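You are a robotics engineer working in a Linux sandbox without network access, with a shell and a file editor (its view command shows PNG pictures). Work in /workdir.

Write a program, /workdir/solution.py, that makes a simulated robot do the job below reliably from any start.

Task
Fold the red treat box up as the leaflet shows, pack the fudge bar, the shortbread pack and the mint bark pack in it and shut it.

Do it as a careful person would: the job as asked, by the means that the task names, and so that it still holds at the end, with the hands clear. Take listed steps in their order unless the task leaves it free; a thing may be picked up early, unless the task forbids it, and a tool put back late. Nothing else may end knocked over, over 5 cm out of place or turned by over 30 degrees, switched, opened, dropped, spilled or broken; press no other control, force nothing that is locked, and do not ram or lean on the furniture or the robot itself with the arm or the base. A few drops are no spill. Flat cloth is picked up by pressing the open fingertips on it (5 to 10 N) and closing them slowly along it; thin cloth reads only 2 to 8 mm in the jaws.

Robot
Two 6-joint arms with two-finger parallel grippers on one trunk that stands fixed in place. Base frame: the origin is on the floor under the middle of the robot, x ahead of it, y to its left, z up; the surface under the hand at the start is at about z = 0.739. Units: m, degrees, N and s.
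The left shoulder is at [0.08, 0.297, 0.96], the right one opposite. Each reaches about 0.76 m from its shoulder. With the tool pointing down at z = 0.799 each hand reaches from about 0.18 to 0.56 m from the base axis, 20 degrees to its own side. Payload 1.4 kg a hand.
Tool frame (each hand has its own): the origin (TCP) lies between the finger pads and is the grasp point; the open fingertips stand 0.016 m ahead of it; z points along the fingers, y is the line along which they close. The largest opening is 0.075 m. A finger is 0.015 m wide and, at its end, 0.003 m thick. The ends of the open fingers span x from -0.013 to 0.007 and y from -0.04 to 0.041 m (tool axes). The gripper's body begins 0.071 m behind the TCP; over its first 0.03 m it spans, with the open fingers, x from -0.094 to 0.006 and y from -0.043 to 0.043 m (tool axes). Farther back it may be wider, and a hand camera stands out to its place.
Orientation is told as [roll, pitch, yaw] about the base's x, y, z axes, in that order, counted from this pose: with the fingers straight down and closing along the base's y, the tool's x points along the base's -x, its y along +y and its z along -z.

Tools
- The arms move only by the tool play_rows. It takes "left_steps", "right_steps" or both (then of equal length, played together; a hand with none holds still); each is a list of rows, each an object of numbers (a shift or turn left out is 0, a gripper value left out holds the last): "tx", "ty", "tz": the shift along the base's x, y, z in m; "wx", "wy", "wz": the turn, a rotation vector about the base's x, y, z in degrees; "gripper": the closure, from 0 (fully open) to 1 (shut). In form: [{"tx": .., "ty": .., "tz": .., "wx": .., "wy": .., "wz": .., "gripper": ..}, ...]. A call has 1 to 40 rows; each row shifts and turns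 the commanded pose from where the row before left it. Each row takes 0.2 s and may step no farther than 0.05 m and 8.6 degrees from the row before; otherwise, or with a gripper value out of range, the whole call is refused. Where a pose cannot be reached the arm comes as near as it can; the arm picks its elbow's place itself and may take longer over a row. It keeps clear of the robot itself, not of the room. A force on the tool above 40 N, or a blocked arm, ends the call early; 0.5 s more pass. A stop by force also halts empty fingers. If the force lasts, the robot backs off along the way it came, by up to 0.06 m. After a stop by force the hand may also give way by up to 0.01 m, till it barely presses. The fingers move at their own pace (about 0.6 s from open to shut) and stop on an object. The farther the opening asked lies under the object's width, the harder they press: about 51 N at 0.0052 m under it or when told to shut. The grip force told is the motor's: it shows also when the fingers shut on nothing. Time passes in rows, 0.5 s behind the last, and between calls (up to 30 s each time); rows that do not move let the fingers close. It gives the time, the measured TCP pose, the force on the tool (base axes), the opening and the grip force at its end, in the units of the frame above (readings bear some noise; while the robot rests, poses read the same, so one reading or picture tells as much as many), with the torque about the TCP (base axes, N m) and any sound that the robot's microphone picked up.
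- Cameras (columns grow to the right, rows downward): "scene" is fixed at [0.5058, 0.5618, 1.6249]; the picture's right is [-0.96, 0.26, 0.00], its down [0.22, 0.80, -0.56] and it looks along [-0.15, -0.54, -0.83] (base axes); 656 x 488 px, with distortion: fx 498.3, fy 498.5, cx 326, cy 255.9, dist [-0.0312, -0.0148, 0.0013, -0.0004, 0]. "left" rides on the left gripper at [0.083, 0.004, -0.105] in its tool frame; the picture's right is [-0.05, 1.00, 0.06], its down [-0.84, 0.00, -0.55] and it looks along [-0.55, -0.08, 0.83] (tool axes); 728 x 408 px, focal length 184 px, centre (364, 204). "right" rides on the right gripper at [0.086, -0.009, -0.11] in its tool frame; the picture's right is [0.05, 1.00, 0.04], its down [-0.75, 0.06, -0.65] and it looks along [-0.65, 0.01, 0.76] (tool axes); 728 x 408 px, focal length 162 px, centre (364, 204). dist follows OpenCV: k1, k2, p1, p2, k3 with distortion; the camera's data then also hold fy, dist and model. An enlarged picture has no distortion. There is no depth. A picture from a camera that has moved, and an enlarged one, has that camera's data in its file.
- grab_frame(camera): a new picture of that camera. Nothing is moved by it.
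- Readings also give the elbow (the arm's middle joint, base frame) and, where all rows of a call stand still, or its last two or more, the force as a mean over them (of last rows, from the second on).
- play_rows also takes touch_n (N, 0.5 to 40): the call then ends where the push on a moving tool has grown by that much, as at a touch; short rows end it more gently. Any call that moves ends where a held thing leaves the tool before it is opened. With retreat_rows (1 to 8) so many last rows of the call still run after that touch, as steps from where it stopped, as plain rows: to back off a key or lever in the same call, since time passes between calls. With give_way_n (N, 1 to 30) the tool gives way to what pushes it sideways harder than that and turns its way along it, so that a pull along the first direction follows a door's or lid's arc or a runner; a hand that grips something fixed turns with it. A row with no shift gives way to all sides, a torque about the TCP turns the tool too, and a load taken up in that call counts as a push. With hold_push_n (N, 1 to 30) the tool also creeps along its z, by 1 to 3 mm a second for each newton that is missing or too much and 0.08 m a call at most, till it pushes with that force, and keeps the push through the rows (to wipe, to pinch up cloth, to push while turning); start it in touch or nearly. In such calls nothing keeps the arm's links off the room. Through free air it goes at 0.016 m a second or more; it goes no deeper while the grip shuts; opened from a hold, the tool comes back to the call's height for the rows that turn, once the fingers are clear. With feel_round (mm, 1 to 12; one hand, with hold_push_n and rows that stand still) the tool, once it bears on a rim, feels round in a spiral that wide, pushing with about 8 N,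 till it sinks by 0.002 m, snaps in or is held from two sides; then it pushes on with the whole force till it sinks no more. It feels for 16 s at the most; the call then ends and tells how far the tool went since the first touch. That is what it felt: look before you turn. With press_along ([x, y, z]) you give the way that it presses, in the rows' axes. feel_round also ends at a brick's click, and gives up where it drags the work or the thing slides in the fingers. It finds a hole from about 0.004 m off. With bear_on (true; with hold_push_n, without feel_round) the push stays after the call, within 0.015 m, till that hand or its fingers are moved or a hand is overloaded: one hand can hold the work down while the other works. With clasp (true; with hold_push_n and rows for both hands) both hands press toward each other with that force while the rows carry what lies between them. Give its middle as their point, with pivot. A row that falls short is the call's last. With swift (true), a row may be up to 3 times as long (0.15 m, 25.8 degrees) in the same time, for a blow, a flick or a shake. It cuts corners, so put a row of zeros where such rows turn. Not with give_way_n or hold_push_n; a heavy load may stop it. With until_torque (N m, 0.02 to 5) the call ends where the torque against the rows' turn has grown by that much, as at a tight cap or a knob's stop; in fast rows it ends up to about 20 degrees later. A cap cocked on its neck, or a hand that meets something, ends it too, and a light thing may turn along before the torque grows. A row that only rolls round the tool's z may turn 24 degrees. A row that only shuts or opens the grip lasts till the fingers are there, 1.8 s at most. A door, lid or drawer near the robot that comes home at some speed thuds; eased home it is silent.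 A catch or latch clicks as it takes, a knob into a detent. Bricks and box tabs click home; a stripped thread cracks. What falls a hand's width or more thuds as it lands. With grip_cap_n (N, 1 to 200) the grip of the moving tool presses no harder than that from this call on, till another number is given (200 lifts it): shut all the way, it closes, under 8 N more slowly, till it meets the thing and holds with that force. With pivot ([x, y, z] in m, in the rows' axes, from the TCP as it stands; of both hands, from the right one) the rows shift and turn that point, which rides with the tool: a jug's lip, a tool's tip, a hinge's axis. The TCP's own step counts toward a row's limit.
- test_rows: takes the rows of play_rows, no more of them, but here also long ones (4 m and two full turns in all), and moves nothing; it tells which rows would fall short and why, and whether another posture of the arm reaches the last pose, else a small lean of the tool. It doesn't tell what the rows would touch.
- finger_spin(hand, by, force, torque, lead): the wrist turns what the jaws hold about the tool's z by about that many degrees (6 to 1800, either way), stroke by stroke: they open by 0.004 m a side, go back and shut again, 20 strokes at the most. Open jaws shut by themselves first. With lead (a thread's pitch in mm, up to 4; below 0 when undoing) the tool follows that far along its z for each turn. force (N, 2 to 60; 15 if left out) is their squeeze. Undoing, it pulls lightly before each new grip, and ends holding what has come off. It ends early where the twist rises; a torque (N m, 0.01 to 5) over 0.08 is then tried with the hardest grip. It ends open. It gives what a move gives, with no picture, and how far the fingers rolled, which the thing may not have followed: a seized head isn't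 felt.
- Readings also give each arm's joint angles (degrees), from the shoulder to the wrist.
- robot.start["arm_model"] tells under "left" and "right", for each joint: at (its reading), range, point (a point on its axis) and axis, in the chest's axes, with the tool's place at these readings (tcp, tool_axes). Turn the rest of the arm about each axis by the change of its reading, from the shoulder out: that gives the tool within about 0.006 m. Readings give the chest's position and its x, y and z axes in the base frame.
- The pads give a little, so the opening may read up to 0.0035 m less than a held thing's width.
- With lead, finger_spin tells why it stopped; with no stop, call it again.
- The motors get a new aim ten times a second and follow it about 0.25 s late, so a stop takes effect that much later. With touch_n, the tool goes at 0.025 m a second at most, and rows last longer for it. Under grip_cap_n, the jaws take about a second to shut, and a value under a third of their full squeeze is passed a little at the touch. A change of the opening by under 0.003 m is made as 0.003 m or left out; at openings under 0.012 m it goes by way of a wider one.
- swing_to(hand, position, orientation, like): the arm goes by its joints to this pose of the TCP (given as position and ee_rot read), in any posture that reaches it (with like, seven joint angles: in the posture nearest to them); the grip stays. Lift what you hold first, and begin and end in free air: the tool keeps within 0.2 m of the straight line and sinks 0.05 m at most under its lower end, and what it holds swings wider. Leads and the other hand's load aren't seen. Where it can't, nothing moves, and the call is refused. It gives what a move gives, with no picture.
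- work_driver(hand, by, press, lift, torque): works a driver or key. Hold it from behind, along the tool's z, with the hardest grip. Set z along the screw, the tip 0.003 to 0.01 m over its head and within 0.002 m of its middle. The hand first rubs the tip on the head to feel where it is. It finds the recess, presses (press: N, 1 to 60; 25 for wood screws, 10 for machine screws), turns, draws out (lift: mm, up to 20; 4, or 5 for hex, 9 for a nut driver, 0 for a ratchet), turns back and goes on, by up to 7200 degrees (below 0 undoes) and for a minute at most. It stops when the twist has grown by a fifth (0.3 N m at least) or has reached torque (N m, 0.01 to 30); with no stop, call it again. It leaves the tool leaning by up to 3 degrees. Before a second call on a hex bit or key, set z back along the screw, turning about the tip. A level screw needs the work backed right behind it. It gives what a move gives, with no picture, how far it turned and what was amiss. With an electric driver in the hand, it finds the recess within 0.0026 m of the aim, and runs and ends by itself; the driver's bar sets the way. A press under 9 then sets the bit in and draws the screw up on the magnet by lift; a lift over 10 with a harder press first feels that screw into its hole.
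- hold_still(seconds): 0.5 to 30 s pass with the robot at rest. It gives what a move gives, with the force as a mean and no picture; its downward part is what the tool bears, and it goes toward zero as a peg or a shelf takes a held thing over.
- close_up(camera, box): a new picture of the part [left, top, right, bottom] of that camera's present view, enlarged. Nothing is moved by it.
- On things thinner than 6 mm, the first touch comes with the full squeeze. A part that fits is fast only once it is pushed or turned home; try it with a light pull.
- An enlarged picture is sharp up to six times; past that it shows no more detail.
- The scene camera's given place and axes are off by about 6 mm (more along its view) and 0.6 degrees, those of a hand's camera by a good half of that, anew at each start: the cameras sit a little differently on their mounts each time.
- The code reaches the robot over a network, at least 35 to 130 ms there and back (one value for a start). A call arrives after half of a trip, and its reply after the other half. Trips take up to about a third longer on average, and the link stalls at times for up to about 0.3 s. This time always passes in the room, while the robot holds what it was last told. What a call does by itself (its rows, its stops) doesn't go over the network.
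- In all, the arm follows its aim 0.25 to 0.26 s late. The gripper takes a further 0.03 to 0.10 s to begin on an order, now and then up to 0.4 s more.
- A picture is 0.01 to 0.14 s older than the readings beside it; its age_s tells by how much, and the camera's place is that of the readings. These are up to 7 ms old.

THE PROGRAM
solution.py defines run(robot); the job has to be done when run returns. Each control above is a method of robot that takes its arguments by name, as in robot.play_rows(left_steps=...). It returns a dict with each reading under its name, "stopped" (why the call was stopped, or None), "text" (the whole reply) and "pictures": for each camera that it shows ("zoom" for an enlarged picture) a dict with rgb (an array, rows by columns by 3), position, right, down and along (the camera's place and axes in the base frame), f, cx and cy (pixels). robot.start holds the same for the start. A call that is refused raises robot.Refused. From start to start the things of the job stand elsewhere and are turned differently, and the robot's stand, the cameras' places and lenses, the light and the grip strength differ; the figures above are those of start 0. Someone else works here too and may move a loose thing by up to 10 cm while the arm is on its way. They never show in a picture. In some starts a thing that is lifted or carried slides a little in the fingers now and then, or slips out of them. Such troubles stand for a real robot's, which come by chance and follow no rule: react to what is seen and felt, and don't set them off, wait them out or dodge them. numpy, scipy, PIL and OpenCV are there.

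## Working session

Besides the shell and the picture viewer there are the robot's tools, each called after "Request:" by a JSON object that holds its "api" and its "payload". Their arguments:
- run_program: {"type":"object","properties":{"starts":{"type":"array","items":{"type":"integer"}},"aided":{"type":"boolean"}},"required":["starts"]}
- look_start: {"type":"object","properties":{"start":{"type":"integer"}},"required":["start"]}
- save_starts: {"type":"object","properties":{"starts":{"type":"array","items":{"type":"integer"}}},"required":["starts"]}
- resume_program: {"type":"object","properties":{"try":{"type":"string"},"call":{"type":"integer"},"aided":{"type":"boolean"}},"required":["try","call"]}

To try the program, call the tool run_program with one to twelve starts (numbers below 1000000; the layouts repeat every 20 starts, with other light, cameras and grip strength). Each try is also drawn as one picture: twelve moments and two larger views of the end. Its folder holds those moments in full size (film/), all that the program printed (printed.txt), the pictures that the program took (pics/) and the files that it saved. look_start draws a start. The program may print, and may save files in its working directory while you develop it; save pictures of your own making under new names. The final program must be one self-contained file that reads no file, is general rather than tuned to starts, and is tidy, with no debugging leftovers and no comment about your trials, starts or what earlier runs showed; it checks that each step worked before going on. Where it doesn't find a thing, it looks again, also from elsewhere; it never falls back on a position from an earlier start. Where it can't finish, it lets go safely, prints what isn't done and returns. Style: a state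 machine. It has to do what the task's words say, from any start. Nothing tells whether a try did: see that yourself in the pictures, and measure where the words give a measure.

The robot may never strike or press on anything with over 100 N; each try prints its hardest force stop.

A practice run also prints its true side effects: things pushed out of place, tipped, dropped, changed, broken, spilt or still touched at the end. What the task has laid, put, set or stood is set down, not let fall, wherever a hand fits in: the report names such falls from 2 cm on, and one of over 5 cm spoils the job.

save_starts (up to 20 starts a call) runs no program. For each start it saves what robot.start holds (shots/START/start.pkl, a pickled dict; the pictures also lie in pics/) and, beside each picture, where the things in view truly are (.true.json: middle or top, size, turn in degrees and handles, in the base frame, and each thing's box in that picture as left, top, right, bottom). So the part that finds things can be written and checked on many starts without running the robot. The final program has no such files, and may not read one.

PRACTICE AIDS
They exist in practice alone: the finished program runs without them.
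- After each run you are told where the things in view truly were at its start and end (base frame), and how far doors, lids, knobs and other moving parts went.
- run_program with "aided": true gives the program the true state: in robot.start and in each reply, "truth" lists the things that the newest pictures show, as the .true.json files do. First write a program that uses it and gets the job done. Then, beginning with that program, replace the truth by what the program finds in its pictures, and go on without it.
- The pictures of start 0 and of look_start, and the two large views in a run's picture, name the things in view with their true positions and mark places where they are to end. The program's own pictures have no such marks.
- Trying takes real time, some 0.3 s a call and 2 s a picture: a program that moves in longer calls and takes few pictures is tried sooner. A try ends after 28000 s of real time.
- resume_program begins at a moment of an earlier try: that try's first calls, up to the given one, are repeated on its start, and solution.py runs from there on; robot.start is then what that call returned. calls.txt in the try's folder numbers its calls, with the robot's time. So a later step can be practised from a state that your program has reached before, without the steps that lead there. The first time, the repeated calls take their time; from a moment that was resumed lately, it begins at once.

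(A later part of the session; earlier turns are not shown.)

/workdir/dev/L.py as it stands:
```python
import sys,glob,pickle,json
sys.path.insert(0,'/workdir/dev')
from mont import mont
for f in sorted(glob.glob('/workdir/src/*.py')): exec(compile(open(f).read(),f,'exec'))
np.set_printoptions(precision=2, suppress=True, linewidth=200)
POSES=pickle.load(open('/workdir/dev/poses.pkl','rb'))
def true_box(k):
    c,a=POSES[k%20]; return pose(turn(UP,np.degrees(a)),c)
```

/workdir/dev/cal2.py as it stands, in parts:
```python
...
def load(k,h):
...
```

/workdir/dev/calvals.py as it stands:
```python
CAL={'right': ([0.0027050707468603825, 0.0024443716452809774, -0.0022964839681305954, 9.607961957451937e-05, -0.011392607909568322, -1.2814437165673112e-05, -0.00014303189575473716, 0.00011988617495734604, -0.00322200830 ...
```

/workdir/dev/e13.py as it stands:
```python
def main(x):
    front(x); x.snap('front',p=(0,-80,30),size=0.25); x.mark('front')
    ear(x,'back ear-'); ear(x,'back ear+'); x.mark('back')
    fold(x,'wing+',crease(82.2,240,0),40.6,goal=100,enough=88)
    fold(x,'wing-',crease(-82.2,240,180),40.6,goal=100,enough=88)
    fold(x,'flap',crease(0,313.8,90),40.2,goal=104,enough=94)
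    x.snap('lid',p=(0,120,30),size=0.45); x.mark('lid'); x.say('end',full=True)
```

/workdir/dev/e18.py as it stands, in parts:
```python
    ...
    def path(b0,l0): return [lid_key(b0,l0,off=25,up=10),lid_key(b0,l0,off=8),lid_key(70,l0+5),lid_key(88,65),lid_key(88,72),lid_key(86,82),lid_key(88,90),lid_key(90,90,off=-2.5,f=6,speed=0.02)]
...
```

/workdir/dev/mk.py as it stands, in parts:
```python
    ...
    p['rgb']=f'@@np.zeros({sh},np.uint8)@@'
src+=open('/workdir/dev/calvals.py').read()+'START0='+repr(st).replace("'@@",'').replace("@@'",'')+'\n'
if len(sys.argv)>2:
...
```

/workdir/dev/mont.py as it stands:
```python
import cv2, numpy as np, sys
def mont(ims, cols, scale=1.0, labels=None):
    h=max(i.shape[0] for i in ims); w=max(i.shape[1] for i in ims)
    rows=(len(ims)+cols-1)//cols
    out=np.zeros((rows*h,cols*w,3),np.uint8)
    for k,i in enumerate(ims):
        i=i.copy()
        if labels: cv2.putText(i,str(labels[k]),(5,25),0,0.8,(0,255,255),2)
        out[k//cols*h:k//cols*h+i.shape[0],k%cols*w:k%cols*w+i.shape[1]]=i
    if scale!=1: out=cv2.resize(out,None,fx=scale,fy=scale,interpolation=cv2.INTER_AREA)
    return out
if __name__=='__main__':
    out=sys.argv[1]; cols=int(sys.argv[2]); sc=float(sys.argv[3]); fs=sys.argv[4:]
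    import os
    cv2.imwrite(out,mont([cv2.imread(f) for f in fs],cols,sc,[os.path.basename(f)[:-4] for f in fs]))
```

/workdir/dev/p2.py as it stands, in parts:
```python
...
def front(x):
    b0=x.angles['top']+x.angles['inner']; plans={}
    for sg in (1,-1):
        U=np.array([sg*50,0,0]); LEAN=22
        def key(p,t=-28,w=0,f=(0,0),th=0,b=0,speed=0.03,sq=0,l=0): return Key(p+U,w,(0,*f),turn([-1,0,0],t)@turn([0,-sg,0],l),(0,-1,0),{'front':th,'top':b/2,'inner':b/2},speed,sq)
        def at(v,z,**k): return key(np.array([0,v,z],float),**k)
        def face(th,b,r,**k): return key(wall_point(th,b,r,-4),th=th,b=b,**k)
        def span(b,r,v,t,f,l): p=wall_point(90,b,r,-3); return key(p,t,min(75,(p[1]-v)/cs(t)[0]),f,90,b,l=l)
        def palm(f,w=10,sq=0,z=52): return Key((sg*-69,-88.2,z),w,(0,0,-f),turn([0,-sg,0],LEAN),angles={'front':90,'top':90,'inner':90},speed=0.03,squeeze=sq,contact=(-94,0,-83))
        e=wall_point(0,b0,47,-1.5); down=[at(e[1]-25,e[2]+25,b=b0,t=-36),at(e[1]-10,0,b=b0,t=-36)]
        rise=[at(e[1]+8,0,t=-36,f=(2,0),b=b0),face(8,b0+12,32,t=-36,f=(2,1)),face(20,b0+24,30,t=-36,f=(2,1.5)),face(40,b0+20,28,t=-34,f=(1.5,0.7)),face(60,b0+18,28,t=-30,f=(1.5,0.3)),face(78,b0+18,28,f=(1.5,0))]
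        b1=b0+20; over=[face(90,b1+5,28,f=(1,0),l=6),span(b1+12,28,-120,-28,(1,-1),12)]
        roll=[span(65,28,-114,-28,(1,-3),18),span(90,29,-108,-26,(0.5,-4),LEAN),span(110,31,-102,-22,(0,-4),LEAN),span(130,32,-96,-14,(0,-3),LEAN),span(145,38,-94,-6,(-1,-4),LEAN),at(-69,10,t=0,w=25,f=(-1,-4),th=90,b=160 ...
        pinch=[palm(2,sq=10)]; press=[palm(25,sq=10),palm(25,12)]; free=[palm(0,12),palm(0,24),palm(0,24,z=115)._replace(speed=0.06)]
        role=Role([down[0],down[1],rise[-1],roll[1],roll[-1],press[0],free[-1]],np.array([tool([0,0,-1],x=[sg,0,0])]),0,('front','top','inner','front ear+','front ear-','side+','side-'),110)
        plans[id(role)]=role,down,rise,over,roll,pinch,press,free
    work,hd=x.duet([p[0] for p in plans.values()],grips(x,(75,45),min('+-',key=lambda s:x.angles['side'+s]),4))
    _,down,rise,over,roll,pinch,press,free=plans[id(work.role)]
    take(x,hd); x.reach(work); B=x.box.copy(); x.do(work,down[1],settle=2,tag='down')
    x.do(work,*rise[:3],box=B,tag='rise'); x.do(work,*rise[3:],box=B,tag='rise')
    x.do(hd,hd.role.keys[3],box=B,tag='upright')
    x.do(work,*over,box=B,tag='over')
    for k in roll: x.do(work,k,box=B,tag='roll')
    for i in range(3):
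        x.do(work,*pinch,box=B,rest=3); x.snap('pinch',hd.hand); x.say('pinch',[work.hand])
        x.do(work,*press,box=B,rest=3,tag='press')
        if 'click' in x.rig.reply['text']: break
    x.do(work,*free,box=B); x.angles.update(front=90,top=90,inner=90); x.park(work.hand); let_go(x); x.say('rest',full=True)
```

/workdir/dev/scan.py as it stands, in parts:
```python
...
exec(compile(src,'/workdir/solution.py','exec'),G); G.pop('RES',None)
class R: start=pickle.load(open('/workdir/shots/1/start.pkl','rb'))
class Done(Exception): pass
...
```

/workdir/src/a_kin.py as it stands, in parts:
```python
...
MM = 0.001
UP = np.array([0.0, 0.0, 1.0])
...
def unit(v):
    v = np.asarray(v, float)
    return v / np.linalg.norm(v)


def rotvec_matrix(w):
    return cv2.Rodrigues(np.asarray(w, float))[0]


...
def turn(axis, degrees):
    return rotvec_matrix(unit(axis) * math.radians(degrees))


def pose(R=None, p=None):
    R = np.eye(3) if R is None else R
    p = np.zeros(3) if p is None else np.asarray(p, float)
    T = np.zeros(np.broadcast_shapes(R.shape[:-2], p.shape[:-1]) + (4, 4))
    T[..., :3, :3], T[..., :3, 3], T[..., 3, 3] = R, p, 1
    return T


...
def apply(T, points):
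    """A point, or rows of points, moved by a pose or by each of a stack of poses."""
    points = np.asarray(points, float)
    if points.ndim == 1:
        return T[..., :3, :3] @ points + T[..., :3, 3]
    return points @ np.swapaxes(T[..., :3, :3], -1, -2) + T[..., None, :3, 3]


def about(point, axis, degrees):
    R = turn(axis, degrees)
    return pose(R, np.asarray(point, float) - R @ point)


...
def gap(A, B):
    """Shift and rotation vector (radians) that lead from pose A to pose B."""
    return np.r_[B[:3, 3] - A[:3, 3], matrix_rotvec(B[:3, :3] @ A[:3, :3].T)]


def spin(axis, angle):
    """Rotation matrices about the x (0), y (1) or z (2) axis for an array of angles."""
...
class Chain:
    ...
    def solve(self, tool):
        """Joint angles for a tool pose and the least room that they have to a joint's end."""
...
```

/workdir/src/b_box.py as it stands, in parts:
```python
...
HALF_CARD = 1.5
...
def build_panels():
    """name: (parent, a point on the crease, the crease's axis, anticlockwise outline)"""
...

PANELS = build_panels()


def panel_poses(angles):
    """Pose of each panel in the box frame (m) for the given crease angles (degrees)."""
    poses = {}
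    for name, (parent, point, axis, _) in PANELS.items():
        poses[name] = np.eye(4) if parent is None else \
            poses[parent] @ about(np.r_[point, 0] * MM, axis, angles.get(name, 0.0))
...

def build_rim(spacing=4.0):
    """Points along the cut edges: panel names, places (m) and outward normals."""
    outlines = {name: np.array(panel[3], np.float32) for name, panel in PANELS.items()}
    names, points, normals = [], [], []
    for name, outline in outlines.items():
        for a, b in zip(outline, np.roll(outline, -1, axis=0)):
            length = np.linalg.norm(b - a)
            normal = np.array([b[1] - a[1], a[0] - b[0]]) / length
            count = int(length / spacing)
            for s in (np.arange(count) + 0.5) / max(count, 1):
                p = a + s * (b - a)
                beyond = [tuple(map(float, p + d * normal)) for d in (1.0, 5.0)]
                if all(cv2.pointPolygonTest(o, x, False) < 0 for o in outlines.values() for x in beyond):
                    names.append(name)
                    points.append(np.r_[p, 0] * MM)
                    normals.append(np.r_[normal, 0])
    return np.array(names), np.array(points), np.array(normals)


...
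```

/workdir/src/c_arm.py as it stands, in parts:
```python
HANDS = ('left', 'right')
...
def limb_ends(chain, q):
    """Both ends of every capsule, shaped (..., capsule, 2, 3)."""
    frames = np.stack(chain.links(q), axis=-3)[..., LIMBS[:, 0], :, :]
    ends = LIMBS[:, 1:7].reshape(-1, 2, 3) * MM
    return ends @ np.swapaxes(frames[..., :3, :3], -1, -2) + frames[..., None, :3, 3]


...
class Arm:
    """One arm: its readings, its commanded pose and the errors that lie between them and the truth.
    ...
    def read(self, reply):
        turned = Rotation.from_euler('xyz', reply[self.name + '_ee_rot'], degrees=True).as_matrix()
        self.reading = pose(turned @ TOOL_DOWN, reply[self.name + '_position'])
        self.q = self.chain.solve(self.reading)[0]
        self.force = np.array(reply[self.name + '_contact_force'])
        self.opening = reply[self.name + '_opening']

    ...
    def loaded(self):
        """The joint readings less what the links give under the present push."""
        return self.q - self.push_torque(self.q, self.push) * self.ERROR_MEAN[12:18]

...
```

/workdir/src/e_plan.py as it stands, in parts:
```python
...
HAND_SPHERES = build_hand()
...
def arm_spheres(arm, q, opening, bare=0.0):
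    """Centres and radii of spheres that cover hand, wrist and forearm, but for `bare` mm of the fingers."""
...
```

```bash
cd /workdir && cp -r src dev/src_v1 && python3 - <<'E'
s=open('src/b_box.py').read()
s=s[:s.index('def build_rim')]
s=s.replace("PANELS = build_panels()\n","""PANELS = build_panels()
CREASES = list(PANELS)[1:]


def lineage(name):
    \"\"\"A panel and the panels that it hangs on.\"\"\"
    return [name] + lineage(PANELS[name][0]) if name else []
""")
s+='''def build_surfaces(spacing=5.0):
    """Each panel's bounding planes and which of them show bare card; points and tangents along its outline."""
    slabs, rim = {}, []
    for index, (name, panel) in enumerate(PANELS.items()):
        outline = np.array(panel[3])
        corners = np.sort(cv2.convexHull(outline.astype(np.float32), returnPoints=False).ravel())
        planes, bare = [(0, 0, 1, HALF_CARD * MM), (0, 0, -1, HALF_CARD * MM)], [False, False]
        for i, j in zip(corners, np.roll(corners, -1)):
            a, b = outline[i], outline[j]
            tangent = unit(b - a)
            normal = np.array([tangent[1], -tangent[0]])
            planes.append((*normal, 0, normal @ a * MM))
            bare.append(normal[0] * np.sign(a[0]) > 0.5 if name[-1] in '+-' else name == 'flap' and normal[1] > 0.9)
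            count = int(np.linalg.norm(b - a) / spacing) if (j - i) % len(outline) == 1 else 0
            rim += [(index, *(a + (b - a) * (n + 0.5) / count) * MM, 0, *tangent, 0) for n in range(count)]
        slabs[name] = np.array(planes), np.array(bare)
    rim = np.array(rim)
    return slabs, rim[:, 0].astype(int), rim[:, 1:4], rim[:, 4:]


SLABS, RIM_PANEL, RIM_POINT, RIM_TANGENT = build_surfaces()
RIM_MOVED_BY = np.array([[crease in lineage(name) for crease in CREASES] for name in PANELS])[RIM_PANEL]


def panel_frames(box, angles):
    return box @ np.array(list(panel_poses(angles).values()))


def rim_points(frames):
    return (frames[RIM_PANEL, :3, :3] @ RIM_POINT[..., None])[..., 0] + frames[RIM_PANEL, :3, 3]


def cast(frames, origin, rays):
    """For rays from one point: 1 where they meet red card first, 0 where a bare edge or nothing."""
    flat = rays.reshape(-1, 3).T.astype(np.float32)
    nearness, red = np.zeros((2, flat.shape[1]), np.float32)
    for T, (planes, bare) in zip(frames, SLABS.values()):
        normals = planes[:, :3] @ T[:3, :3].T
        depth = planes[:, 3] - normals @ (origin - T[:3, 3])
        crossings = (normals / depth[:, None]).astype(np.float32) @ flat
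        entry = crossings[depth < 0].min(axis=0)
        hit = entry > np.maximum(crossings[depth > 0].max(axis=0), nearness)
        nearness[hit] = entry[hit]
        red[hit] = (crossings[(depth < 0) & bare].min(axis=0, initial=np.inf) > entry)[hit]
    return red.reshape(rays.shape[:-1])


class View:
    """A picture with its camera; the pose has x right, y down and z along the view."""

    def __init__(self, picture):
        axes = np.array([picture['right'], picture['down'], picture['along']]).T
        self.told = pose(Rotation.from_matrix(axes).as_matrix(), picture['position'])
        self.pose = self.told.copy()
        self.focal = np.array([picture['f'], picture.get('fy', picture['f'])])
        self.centre = np.array([picture['cx'], picture['cy']]) - 0.5
        self.rgb = picture['rgb']
        self.size = np.array(self.rgb.shape[1::-1])
        if 'dist' in picture:
            matrix = np.r_[np.c_[np.diag(self.focal), self.centre], [[0, 0, 1]]]
            self.rgb = cv2.undistort(self.rgb, matrix, np.array(picture['dist'], float))

    def project(self, points):
        local = (np.asarray(points, float) - self.pose[:3, 3]) @ self.pose[:3, :3]
        return local[..., :2] / np.maximum(local[..., 2:], 1e-5) * self.focal + self.centre

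    def rays(self, pixels):
        flat = (pixels - self.centre) / self.focal
        return unit(flat @ self.pose[:3, :2].T + self.pose[:3, 2])

    def inside(self, pixels, margin=2):
        return ((pixels >= margin) & (pixels <= self.size - 1 - margin)).all(axis=-1)


def sample(image, pixels):
    grid = np.clip(pixels, -1e4, 1e4).astype(np.float32).reshape(len(pixels), -1, 2)
    values = cv2.remap(image, grid, None, cv2.INTER_LINEAR, borderMode=cv2.BORDER_REPLICATE)
    return values.reshape(pixels.shape[:-1] + image.shape[2:])
'''
open('src/b_box.py','w').write(s)
s=open('src/a_kin.py').read()
s=s.replace("return v / np.linalg.norm(v)\n","return v / np.linalg.norm(v, axis=-1, keepdims=True)\n")
open('src/a_kin.py','w').write(s)
E
cat > src/f_eye.py <<'E'


def body_spheres(arm, q, opening):
    """Spheres that cover all that a camera can see of an arm."""
    centres, radii = arm_spheres(arm, q, opening)
    ends = limb_ends(arm.chain, q)
    limbs = np.concatenate([np.linspace(*ends[n], count) for n, count in ((3, 2), (4, 9), (6, 3), (8, 10), (9, 9))])
    return np.r_[centres, limbs], np.r_[radii, np.repeat([0.032, 0.01, 0.04, 0.04, 0.04], [2, 9, 3, 10, 9])]


def blocked(origin, rays, centres, radii):
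    """Which of the unit rays meet one of the spheres; spheres round the origin do not count."""
    ways = (centres - origin).astype(np.float32)
    grazing = (ways * ways).sum(axis=1) - radii ** 2
    apart = grazing > 0.04 ** 2
    return (rays.astype(np.float32) @ ways[apart].T > np.sqrt(grazing[apart]).astype(np.float32)).any(axis=-1)


def plane_grid(middle, cells, cell):
    steps = np.arange(-cells, cells + 1) * cell
    return middle + np.stack(np.broadcast_arrays(steps[None], steps[:, None], 0), axis=-1)


class Sight(View):
    """A picture made ready for measuring: where the robot is in it, and how much of each pixel is red card."""
    COARSE = 4

    def __init__(self, camera, picture, arms):
        super().__init__(picture)
        self.camera = camera
        columns, rows = ((np.arange(n // self.COARSE) + 0.5) * self.COARSE - 0.5 for n in self.size)
        if camera in arms:
            self.pose = arms[camera].camera_pose()
        rays = self.rays(np.stack(np.meshgrid(columns, rows), axis=-1))
        self.free = np.ones(rays.shape[:2], np.float32)
        for hand, arm in arms.items():
            centres, radii = body_spheres(arm, arm.loaded(), arm.opening)
            if hand == camera:
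                centres, radii = centres[:len(HAND_SPHERES)], radii[:len(HAND_SPHERES)] - 0.005
            self.free[blocked(self.pose[:3, 3], rays, centres, radii + 0.012)] = 0
        self.learn_colours(np.array([200.0, 85.0, 75.0]), np.array([85.0, 78.0, 75.0]))

    def learn_colours(self, card, table):
        self.card, self.table = card, table
        shares = self.rgb[..., :2].astype(np.float32) @ np.linalg.inv([card[:2], table[:2]]).astype(np.float32)
        self.cover = np.clip(shares[..., 0] / np.maximum(shares.sum(axis=-1), 0.08), 0, 1)

    def shows(self, pixels):
        return self.inside(pixels) & (sample(self.free, (pixels + 0.5) / self.COARSE - 0.5) > 0.99)

    def evidence(self, pixels):
        """From -1 for no card to 1 for card; 0 where the picture does not tell."""
        return np.clip(sample(self.cover, pixels) * 4 - 2, -1, 1) * self.shows(pixels)

    def adapt(self, frames):
        """Takes the colours of card and table from where they are expected."""
        points = plane_grid(apply(frames[0], [0, 0.07, 0]), 24, 0.015).reshape(-1, 3)
        pixels = self.project(points)
        red = cast(frames, self.pose[:3, 3], points - self.pose[:3, 3]) > 0
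        colours, evidence = sample(self.rgb, pixels).astype(float), self.evidence(pixels)
        lit = self.shows(pixels) & (colours[:, 0] > 40)
        card, table = colours[lit & red & (evidence > -1)], colours[lit & ~red & (evidence == -1)]
        if min(len(card), len(table)) > 30:
            self.learn_colours(np.median(card, axis=0), np.median(table, axis=0))


class Tracker:
    """An iterated Kalman filter that fits the box, and the errors of arms and cameras, to edges in pictures."""
    PART = {'left': slice(0, 30), 'right': slice(30, 60), 'scene': slice(60, 66)}
    PLACE, ANGLES = slice(66, 70), slice(70, 84)
    FLEETING = np.r_[24:30, 54:60]

    def __init__(self, arms, height):
        self.arms = arms
        self.x = np.r_[Arm.ERROR_MEAN, Arm.ERROR_MEAN, np.zeros(6), 0.4, 0, height, 0, np.zeros(14)]
        spread = np.r_[Arm.ERROR_SPREAD, Arm.ERROR_SPREAD, [0.008] * 3, [0.009] * 3, [0.01] * 18]
        self.cov = np.diag(spread ** 2)
        for hand, arm in arms.items():
            arm.errors = self.x[self.PART[hand]]

    @property
    def box(self):
        return pose(spin(2, self.x[69]), self.x[66:69])

    @box.setter
    def box(self, T):
        self.x[[66, 67, 69]] = T[0, 3], T[1, 3], math.atan2(T[1, 0], T[0, 0])

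    @property
    def angles(self):
        return dict(zip(CREASES, np.degrees(self.x[self.ANGLES]).tolist()))

    def expect(self, angles):
        self.x[self.ANGLES] = np.radians(list({**self.angles, **angles}.values()))

    def frames(self):
        return panel_frames(self.box, self.angles)

    def camera_pose(self, sight, change=0.0):
        errors = self.x[self.PART[sight.camera]] + change
        if sight.camera in self.arms:
            return self.arms[sight.camera].camera_pose(errors)
        return pose(rotvec_matrix(errors[3:]) @ sight.told[:3, :3], sight.told[:3, 3] + errors[:3])

    def locate(self, sights, reach, turns, cell=0.005):
        """Slides and turns the box's silhouette over the table; tells how far the best place lies off."""
        cells, more = 70, int(reach / cell)
        middle, frames = apply(self.box, [0, 0.075, 0]), self.frames()
        scores = np.zeros((len(turns), 2 * more + 1, 2 * more + 1), np.float32)
        for sight in sights:
            origin = sight.pose[:3, 3]
            shape = cast(frames, origin, plane_grid(middle, cells, cell) - origin)
            shape -= cv2.GaussianBlur(shape, (0, 0), 4)
            evidence = sight.evidence(sight.project(plane_grid(middle, cells + more, cell)))
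            for score, angle in zip(scores, turns):
                turned = cv2.warpAffine(shape, cv2.getRotationMatrix2D((cells, cells), -angle, 1), shape.shape)
                score += cv2.matchTemplate(evidence, turned, cv2.TM_CCORR)
        n, row, column = np.unravel_index(scores.argmax(), scores.shape)
        if scores.max() < 1.12 * scores[list(turns).index(0), more, more] + 20:
            return 0.0
        shift = np.array([column - more, row - more, 0]) * cell
        self.box = pose(None, shift) @ about(middle, UP, turns[n]) @ self.box
        return np.linalg.norm(shift) + abs(turns[n]) * 0.003

    def scan(self, sights, name, low, high):
        """Tries a crease at all angles in a range, and keeps the one that best explains the pictures."""
        expected, trials = self.angles[name], np.arange(low, high + 1, 2.0)
        frames = [panel_frames(self.box, {**self.angles, name: angle}) for angle in trials]
        swept = np.concatenate([rim_points(f)[RIM_MOVED_BY[:, CREASES.index(name)]] for f in frames])
        scores = -60 * (2 * (trials - expected) / (high - low)) ** 2
        for sight in sights:
            pixels = sight.project(swept)
            seen = sight.inside(pixels)
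            area = np.zeros(sight.cover.shape, np.uint8)
            if seen.sum() > 20:
                cv2.fillConvexPoly(area, cv2.convexHull(pixels[seen].astype(np.int32)), 1)
                pixels = np.argwhere(cv2.dilate(area, np.ones((7, 7))))[:, ::-1]
                stride = len(pixels) // 9000 + 1
                rays, evidence = sight.rays(pixels[::stride]), sight.evidence(pixels[::stride])
                scores += [stride * cast(f, sight.pose[:3, 3], rays) @ evidence for f in frames]
        self.expect({name: trials[scores.argmax()]})

    def edges(self, sight, frames, chosen, narrowing):
        """How far across the expected edges the real ones lie: Jacobian, offsets, pixel size, search range."""
        origin, points = sight.pose[:3, 3], rim_points(frames)
        pixels = sight.project(points)
        across = np.cross(unit(points - origin), (frames[RIM_PANEL, :3, :3] @ RIM_TANGENT[..., None])[..., 0])
        chosen = np.flatnonzero(chosen & sight.shows(pixels) & sight.inside(pixels, 6) & (np.linalg.norm(across, axis=1) > 0.25))
        points, pixels, across = points[chosen], pixels[chosen], unit(across[chosen])
        way = sight.project(points + across * MM) - pixels
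        size = MM / np.linalg.norm(way, axis=1)
        rays = (points - origin)[:, None] + (across * size[:, None])[:, None] * np.arange(-4, 4.1, 0.25)[:, None]
        slopes = np.diff(cast(frames, origin, rays), axis=1) @ EDGE_BLUR
        strong = (slopes[:, 4:-4] ** 2).sum(axis=1) > 0.1
        if not strong.any():
            return np.zeros((0, len(self.x) + 4))
        chosen, points, pixels, across, way, size, slopes = (a[strong] for a in (chosen, points, pixels, across, way, size, slopes))

        jacobian = np.zeros((len(points), len(self.x)))
        jacobian[:, self.PART[sight.camera]] = -np.c_[across, np.cross(points - origin, across)] @ sight.response
        jacobian[:, self.PLACE] = np.c_[across, np.cross(points - frames[0, :3, 3], across)[:, 2]]
        for n, (T, name) in enumerate(zip(frames[1:], CREASES)):
            hinge, axis = apply(T, np.r_[PANELS[name][1], 0] * MM), T[:3, :3] @ PANELS[name][2]
            jacobian[:, self.ANGLES.start + n] = RIM_MOVED_BY[chosen, n] * (np.cross(points - hinge, across) @ axis)

        spread = np.sqrt(((jacobian @ self.cov) * jacobian).sum(axis=1)) / size
        ranges = np.maximum(np.minimum(2.5 * spread, 36) * narrowing, 2.5)
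        steps = np.arange(-int(2 * ranges.max()) - 8.5, int(2 * ranges.max()) + 9) / 2
        lines = pixels[:, None] + unit(way)[:, None] * steps[:, None]
        real = np.diff(sample(sight.cover, lines), axis=1) * sight.shows(lines)[:, 1:]
        match = np.einsum('nsk,nk->ns', np.lib.stride_tricks.sliding_window_view(real, 17, axis=1), slopes)
        match /= (slopes ** 2).sum(axis=1, keepdims=True)
        offsets = (np.arange(match.shape[1]) - match.shape[1] // 2) / 2
        best = (np.minimum(match, 0.6 + 0.1 * match) - 0.5 * (offsets / ranges[:, None]) ** 2)[:, 1:-1].argmax(axis=1) + 1
        before, peak, after = (match[np.arange(len(best)), best + n] for n in (-1, 0, 1))
        offset = offsets[best] + np.clip((after - before) / np.maximum(4 * (2 * peak - before - after), 1e-6), -0.7, 0.7)
        return np.c_[jacobian, np.where(peak > 0.3, offset, np.nan) * size, size, ranges * size, chosen]

    def refine(self, sights, leave_out=(), rounds=6):
        """Returns the new covariance, and for all expected edge points their index and whether they were found."""
        chosen = ~RIM_MOVED_BY[:, [CREASES.index(name) for name in leave_out]].any(axis=1)
        prior, known = self.x.copy(), np.linalg.inv(self.cov)
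        for n in range(rounds):
            frames = self.frames()
            rows = np.concatenate([self.edges(sight, frames, chosen, 0.55 ** n) for sight in sights])
            found = np.isfinite(rows[:, -4])
            jacobian, (offset, size, ranges, _) = rows[found, :-4], rows[found, -4:].T
            noise = np.hypot(0.22 * ranges, 0.3 * MM)
            step, miss = np.zeros(len(self.x)), 0.3 * offset
            for _ in range(5):
                weighted = jacobian.T / (4 * (noise ** 2 + miss ** 2) * (1 + (miss / noise / 3) ** 2))
                normal = known + weighted @ jacobian
                step = np.linalg.solve(normal, weighted @ offset + known @ (prior - self.x))
                miss = offset - jacobian @ step
            self.x += step
            for sight in sights:
                sight.pose = self.camera_pose(sight)
        found[found] = np.abs(miss) < size + 0.7 * MM
        self.miss = miss / size  # DEV
        return np.linalg.inv(normal), rows[:, -1].astype(int), found

    def renew(self, places, spread):
        self.cov[places, :] = self.cov[:, places] = 0
        self.cov[places, places] = np.square(spread)

    def observe(self, sights, changed=(), lost=False):
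        """changed: creases with the range in which each now lies. Tells whether the pictures bore the fit out."""
        saved = self.x.copy(), self.cov.copy()
        for sight in sights:
            sight.pose = self.camera_pose(sight)
            nudges = np.eye(len(self.x[self.PART[sight.camera]])) * 1e-4
            sight.response = np.array([gap(sight.pose, self.camera_pose(sight, nudge)) for nudge in nudges]).T * 1e4
        self.locate(sights, *((0.6, range(-180, 180, 4)) if lost else (0.13, range(-12, 13, 3))))
        for sight in sights:
            sight.adapt(self.frames())
        self.renew(self.FLEETING, np.tile(Arm.ERROR_SPREAD[24:], 2))
        self.renew(np.r_[66, 67, 69], [0.005, 0.005, 0.02])
        bent = [abs(angle) > 1 or name in changed for name, angle in self.angles.items()]
        self.renew(np.r_[self.ANGLES], np.radians(np.where(bent, 4, 0.05)))
        if changed:
            self.refine(sights, changed, 4)
            for name in changed:
                self.scan(sights, name, *changed[name])
        cov, self.expected, self.found = self.refine(sights)
        sure = self.found.sum() > 50 and self.found.mean() > 0.55
        if sure:
            self.cov = cov
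            self.rest = self.x[self.FLEETING].copy()  # DEV
            self.x[self.FLEETING] = 0
        else:
            self.x[:], self.cov = saved
        return sure
E
python3 - <<'E'
s=open('/workdir/src/f_eye.py').read()
s='''

# Turns steps at quarter pixels into the blurred slopes that a camera shows at half pixels.
EDGE_BLUR = np.exp(-(np.arange(-3.875, 4, 0.25)[:, None] - np.arange(-4, 4.1, 0.5)) ** 2 / 1.28) / 4
'''+s
open('/workdir/src/f_eye.py','w').write(s)
E
cat >> dev/L.py <<'E'
def overlay(sight,frames,scale=1):
    im=np.ascontiguousarray(sight.rgb[...,::-1]).copy()
    px=np.stack(np.meshgrid(np.arange(im.shape[1]),np.arange(im.shape[0])),-1)
    m=cast(frames,sight.pose[:3,3],sight.rays(px)).astype(np.uint8)
    e=(m-cv2.erode(m,np.ones((3,3))))>0; e&=(px.sum(-1)%4<2)
    im[~sight.shows(px)]//=2; im[e]=(0,255,0); return im
E
cat > /tmp/t.py <<'E'
import sys,time; sys.path.insert(0,'dev')
from L import *
ims=[]
for k in range(20):
    s=pickle.load(open(f'shots/{k}/start.pkl','rb')); arms={h:Arm(h,s) for h in HANDS}; T=Tracker(arms,0.74)
    t=time.time(); S=[Sight(c,p,arms) for c,p in s['pictures'].items()]; t1=time.time()
    ok=T.observe(S,lost=True); g=gap(true_box(k),T.box)
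    print(k,ok,T.found.sum(),'%.2f'%T.found.mean(),'%.2f'%np.median(np.abs(T.miss)),g[:3]*1000,'%.1f'%np.degrees(g[5]),'%.1f %.1fs'%(t1-t,time.time()-t1))
    if k in(0,4): ims+=[overlay(x,T.frames()) for x in S]
cv2.imwrite('dev/a.png',mont(ims,3,0.7))
E
python3 /tmp/t.py
```

```text
0 True 584 0.91 0.22 [-11.19  -1.59   3.62] -1.5 0.1 0.5s
1 True 824 0.91 0.26 [-4.38  0.61  3.  ] 0.1 0.0 0.5s
2 True 560 0.89 0.21 [-9.05  0.21  1.6 ] -1.0 0.0 0.5s
3 True 564 0.86 0.27 [-4.58  5.73 -4.02] 0.0 0.0 0.5s
4 False 434 0.51 0.26 [ 140.62 -230.31    6.  ] 176.6 0.0 0.5s
5 True 701 0.84 0.29 [ 0.55 -1.01  0.89] 0.2 0.0 0.5s
6 True 696 0.87 0.21 [-4.67  6.26  6.38] 0.4 0.0 0.5s
7 True 551 0.87 0.25 [-7.39  6.67  5.43] 0.2 0.0 0.5s
8 True 739 0.85 0.31 [ 7.17 -6.83 -1.56] -0.1 0.0 0.5s
9 True 653 0.90 0.29 [ 6.99 -6.22 -0.11] -0.3 0.0 0.5s
10 True 674 0.90 0.26 [-11.78   3.38   5.78] 0.4 0.0 0.5s
11 True 718 0.83 0.36 [-5.43  4.71  8.46] 0.1 0.0 0.5s
12 True 623 0.95 0.26 [-2.9  -2.92 -0.7 ] 0.9 0.0 0.5s
13 True 708 0.89 0.26 [-0.32  3.5   0.93] 0.0 0.0 0.5s
14 True 580 0.76 0.33 [ 0.87 11.92  3.  ] 0.8 0.0 0.5s
15 True 684 0.83 0.30 [3.41 2.51 5.41] -0.1 0.0 0.5s
16 True 631 0.91 0.18 [-2.66 15.84 -0.47] -0.3 0.0 0.5s
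17 True 582 0.91 0.23 [ 1.12 -0.75 -0.58] 0.1 0.0 0.5s
18 True 789 0.91 0.29 [-0.11 -5.17 -0.42] -0.5 0.0 0.5s
19 True 661 0.90 0.27 [ -7.66 -10.61   1.99] 0.5 0.0 0.5s
```

View /workdir/dev/a.png

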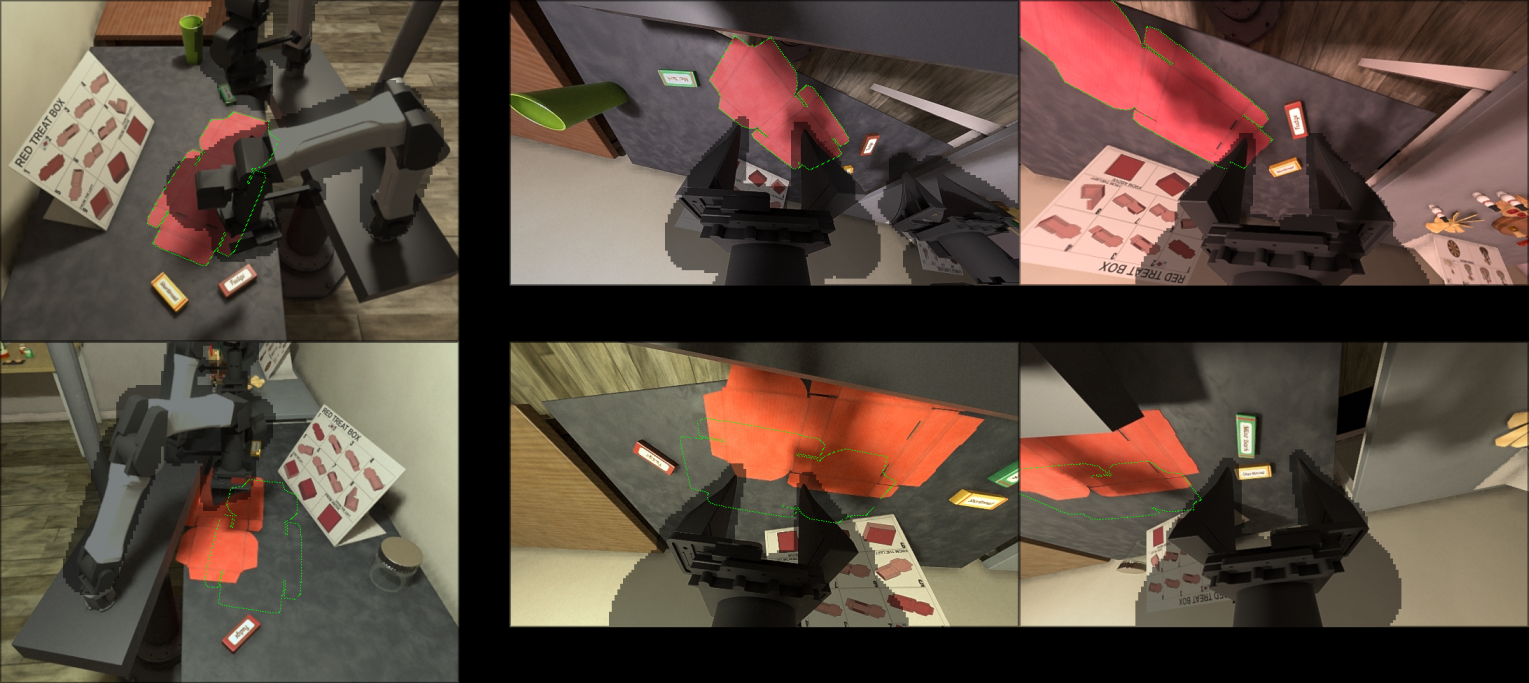

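```bash
cd /workdir && cat > dev/v2.py <<'E'
import sys,time; sys.path.insert(0,'dev')
from L import *
exec(open('dev/calvals.py').read())
s=pickle.load(open('shots/1/start.pkl','rb')); ims=[]
def test(f,ch):
    f=glob.glob('runs/'+f.replace(':','*/')+'*.pkl')[0]; cam,pic,B,an,seen,J=pickle.load(open(f,'rb')); an={k:v for k,v in an.items() if k in CREASES}
    arms={h:Arm(h,s) for h in HANDS}; T=Tracker(arms,0.74)
    for h in HANDS: T.x[T.PART[h]]=CAL[h][0]; T.cov[T.PART[h],T.PART[h]]*=0.02
    T.cov[68,68]=1e-8; assert T.observe([Sight(c,p,arms) for c,p in s['pictures'].items()],lost=True)
    for h in HANDS: arms[h].q,arms[h].opening=J[h]
    T.box=pose(None,[.006,-.008,0])@B@pose(turn(UP,1.5)); T.expect({k:v+3*(abs(v)>1) for k,v in an.items()}); T.expect({k:(a+b)/2 for k,(a,b) in ch.items()})
    t=time.time(); S=[Sight(cam,pic,arms)]; ok=T.observe(S,ch); g=gap(B,T.box)
    print(f[5:8],ok,T.found.sum(),'%.2f'%T.found.mean(),'%.2f'%np.median(np.abs(T.miss)),g[:3]*1000,'%.1f'%np.degrees(g[5]),'%.1fs'%(time.time()-t),*['%s %.0f%+.0f'%(k,an[k],T.angles[k]-an[k]) for k in an if k in ch or abs(T.angles[k]-an[k])>2])
    ims.append(overlay(S[0],T.frames()))
test('054:s01',{'side+':(0,110),'side-':(0,110),'front ear+':(-50,10),'back ear+':(-50,10),'front ear-':(-50,10)})
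test('033:s01',{'side+':(0,110),'side-':(0,110)})
test('055:s01',{'front ear+':(0,110),'front ear-':(0,110),'inner':(0,40)})
test('064:s03',{'wing+':(0,110),'wing-':(0,110),'flap':(0,110)})
test('066:s02',{'back':(0,90),'lid':(0,50)})
test('066:s06',{'back':(40,95),'lid':(30,100)})
test('072:s03',{'back':(40,95),'lid':(30,100)})
test('070:s02',{'back':(40,95),'lid':(30,100),'flap':(0,100)})
test('055:s03',{'front':(0,95),'inner':(0,100)})
cv2.imwrite('dev/b.png',mont(ims,3,0.7))
E
python3 dev/v2.py
```

```text
054 True 112 0.93 0.40 [-0.27 -2.39  0.01] 0.7 0.3s front ear+ -7+1 front ear- -20+0 back ear+ -7-7 side+ 81+0 side- 92+2 back ear- -38+3
033 False 44 0.98 0.26 [ 6.   -8.    0.01] 1.5 0.2s front ear- 2+3 side+ 67-12 side- 79-24
055 False 38 0.51 0.33 [ 6.   -8.    0.01] 1.5 0.2s inner 10+10 front ear+ 78-23 front ear- 84-29 back ear+ -7+3 side+ 87+3 side- 87+3 back ear- -14+3
064 True 348 0.97 0.15 [0.49 0.44 0.01] 0.1 0.3s top 88+4 inner 91+4 front ear+ 90+3 front ear- 90+3 side- 89+3 wing+ 91-1 back ear- 80+3 wing- 94-40 flap 97-43
066 True 229 0.98 0.11 [-0.5   0.73  0.01] -0.1 0.2s top 87+4 inner 92+4 front ear+ 90+3 front ear- 90+3 back 40-12 side- 89+3 wing+ 87+3 lid 9+15 back ear- 85+3 wing- 94+3 flap 97+3
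066 True 53 1.00 0.13 [-0.24  0.84  0.  ] -0.3 0.2s top 87+4 inner 92+4 front ear+ 90+3 front ear- 90+3 back ear+ 88+3 back 52-1 side- 89+3 wing+ 88+3 lid 53+3 back ear- 87+3 wing- 94+3 flap 97+3
072 False 33 0.12 1.23 [ 6.   -8.    0.01] 1.5 0.2s top 87+3 front 89+3 inner 92+3 front ear+ 90+3 front ear- 90+3 back ear+ 90+3 side+ 90+3 back 88-20 side- 90+3 wing+ 90+3 lid 92-27 back ear- 84+3 wing- 94+3 flap 88+3
070 True 53 0.68 0.73 [-2.88 -0.93  0.  ] -1.6 0.3s top 87+4 front 89+2 inner 92+4 front ear+ 90+3 front ear- 90+3 back ear+ 88+3 back 51-10 side- 89+3 wing+ 90+3 lid 53+8 back ear- 86+3 wing- 94+3 flap 26-5
055 False 6 0.18 0.12 [ 6.   -8.    0.01] 1.5 0.2s top 66+3 front 90-43 inner 15+35 front ear+ 90+3 front ear- 93+3 back ear+ -7+3 side+ 92+3 side- 87+3 back ear- -14+3
```

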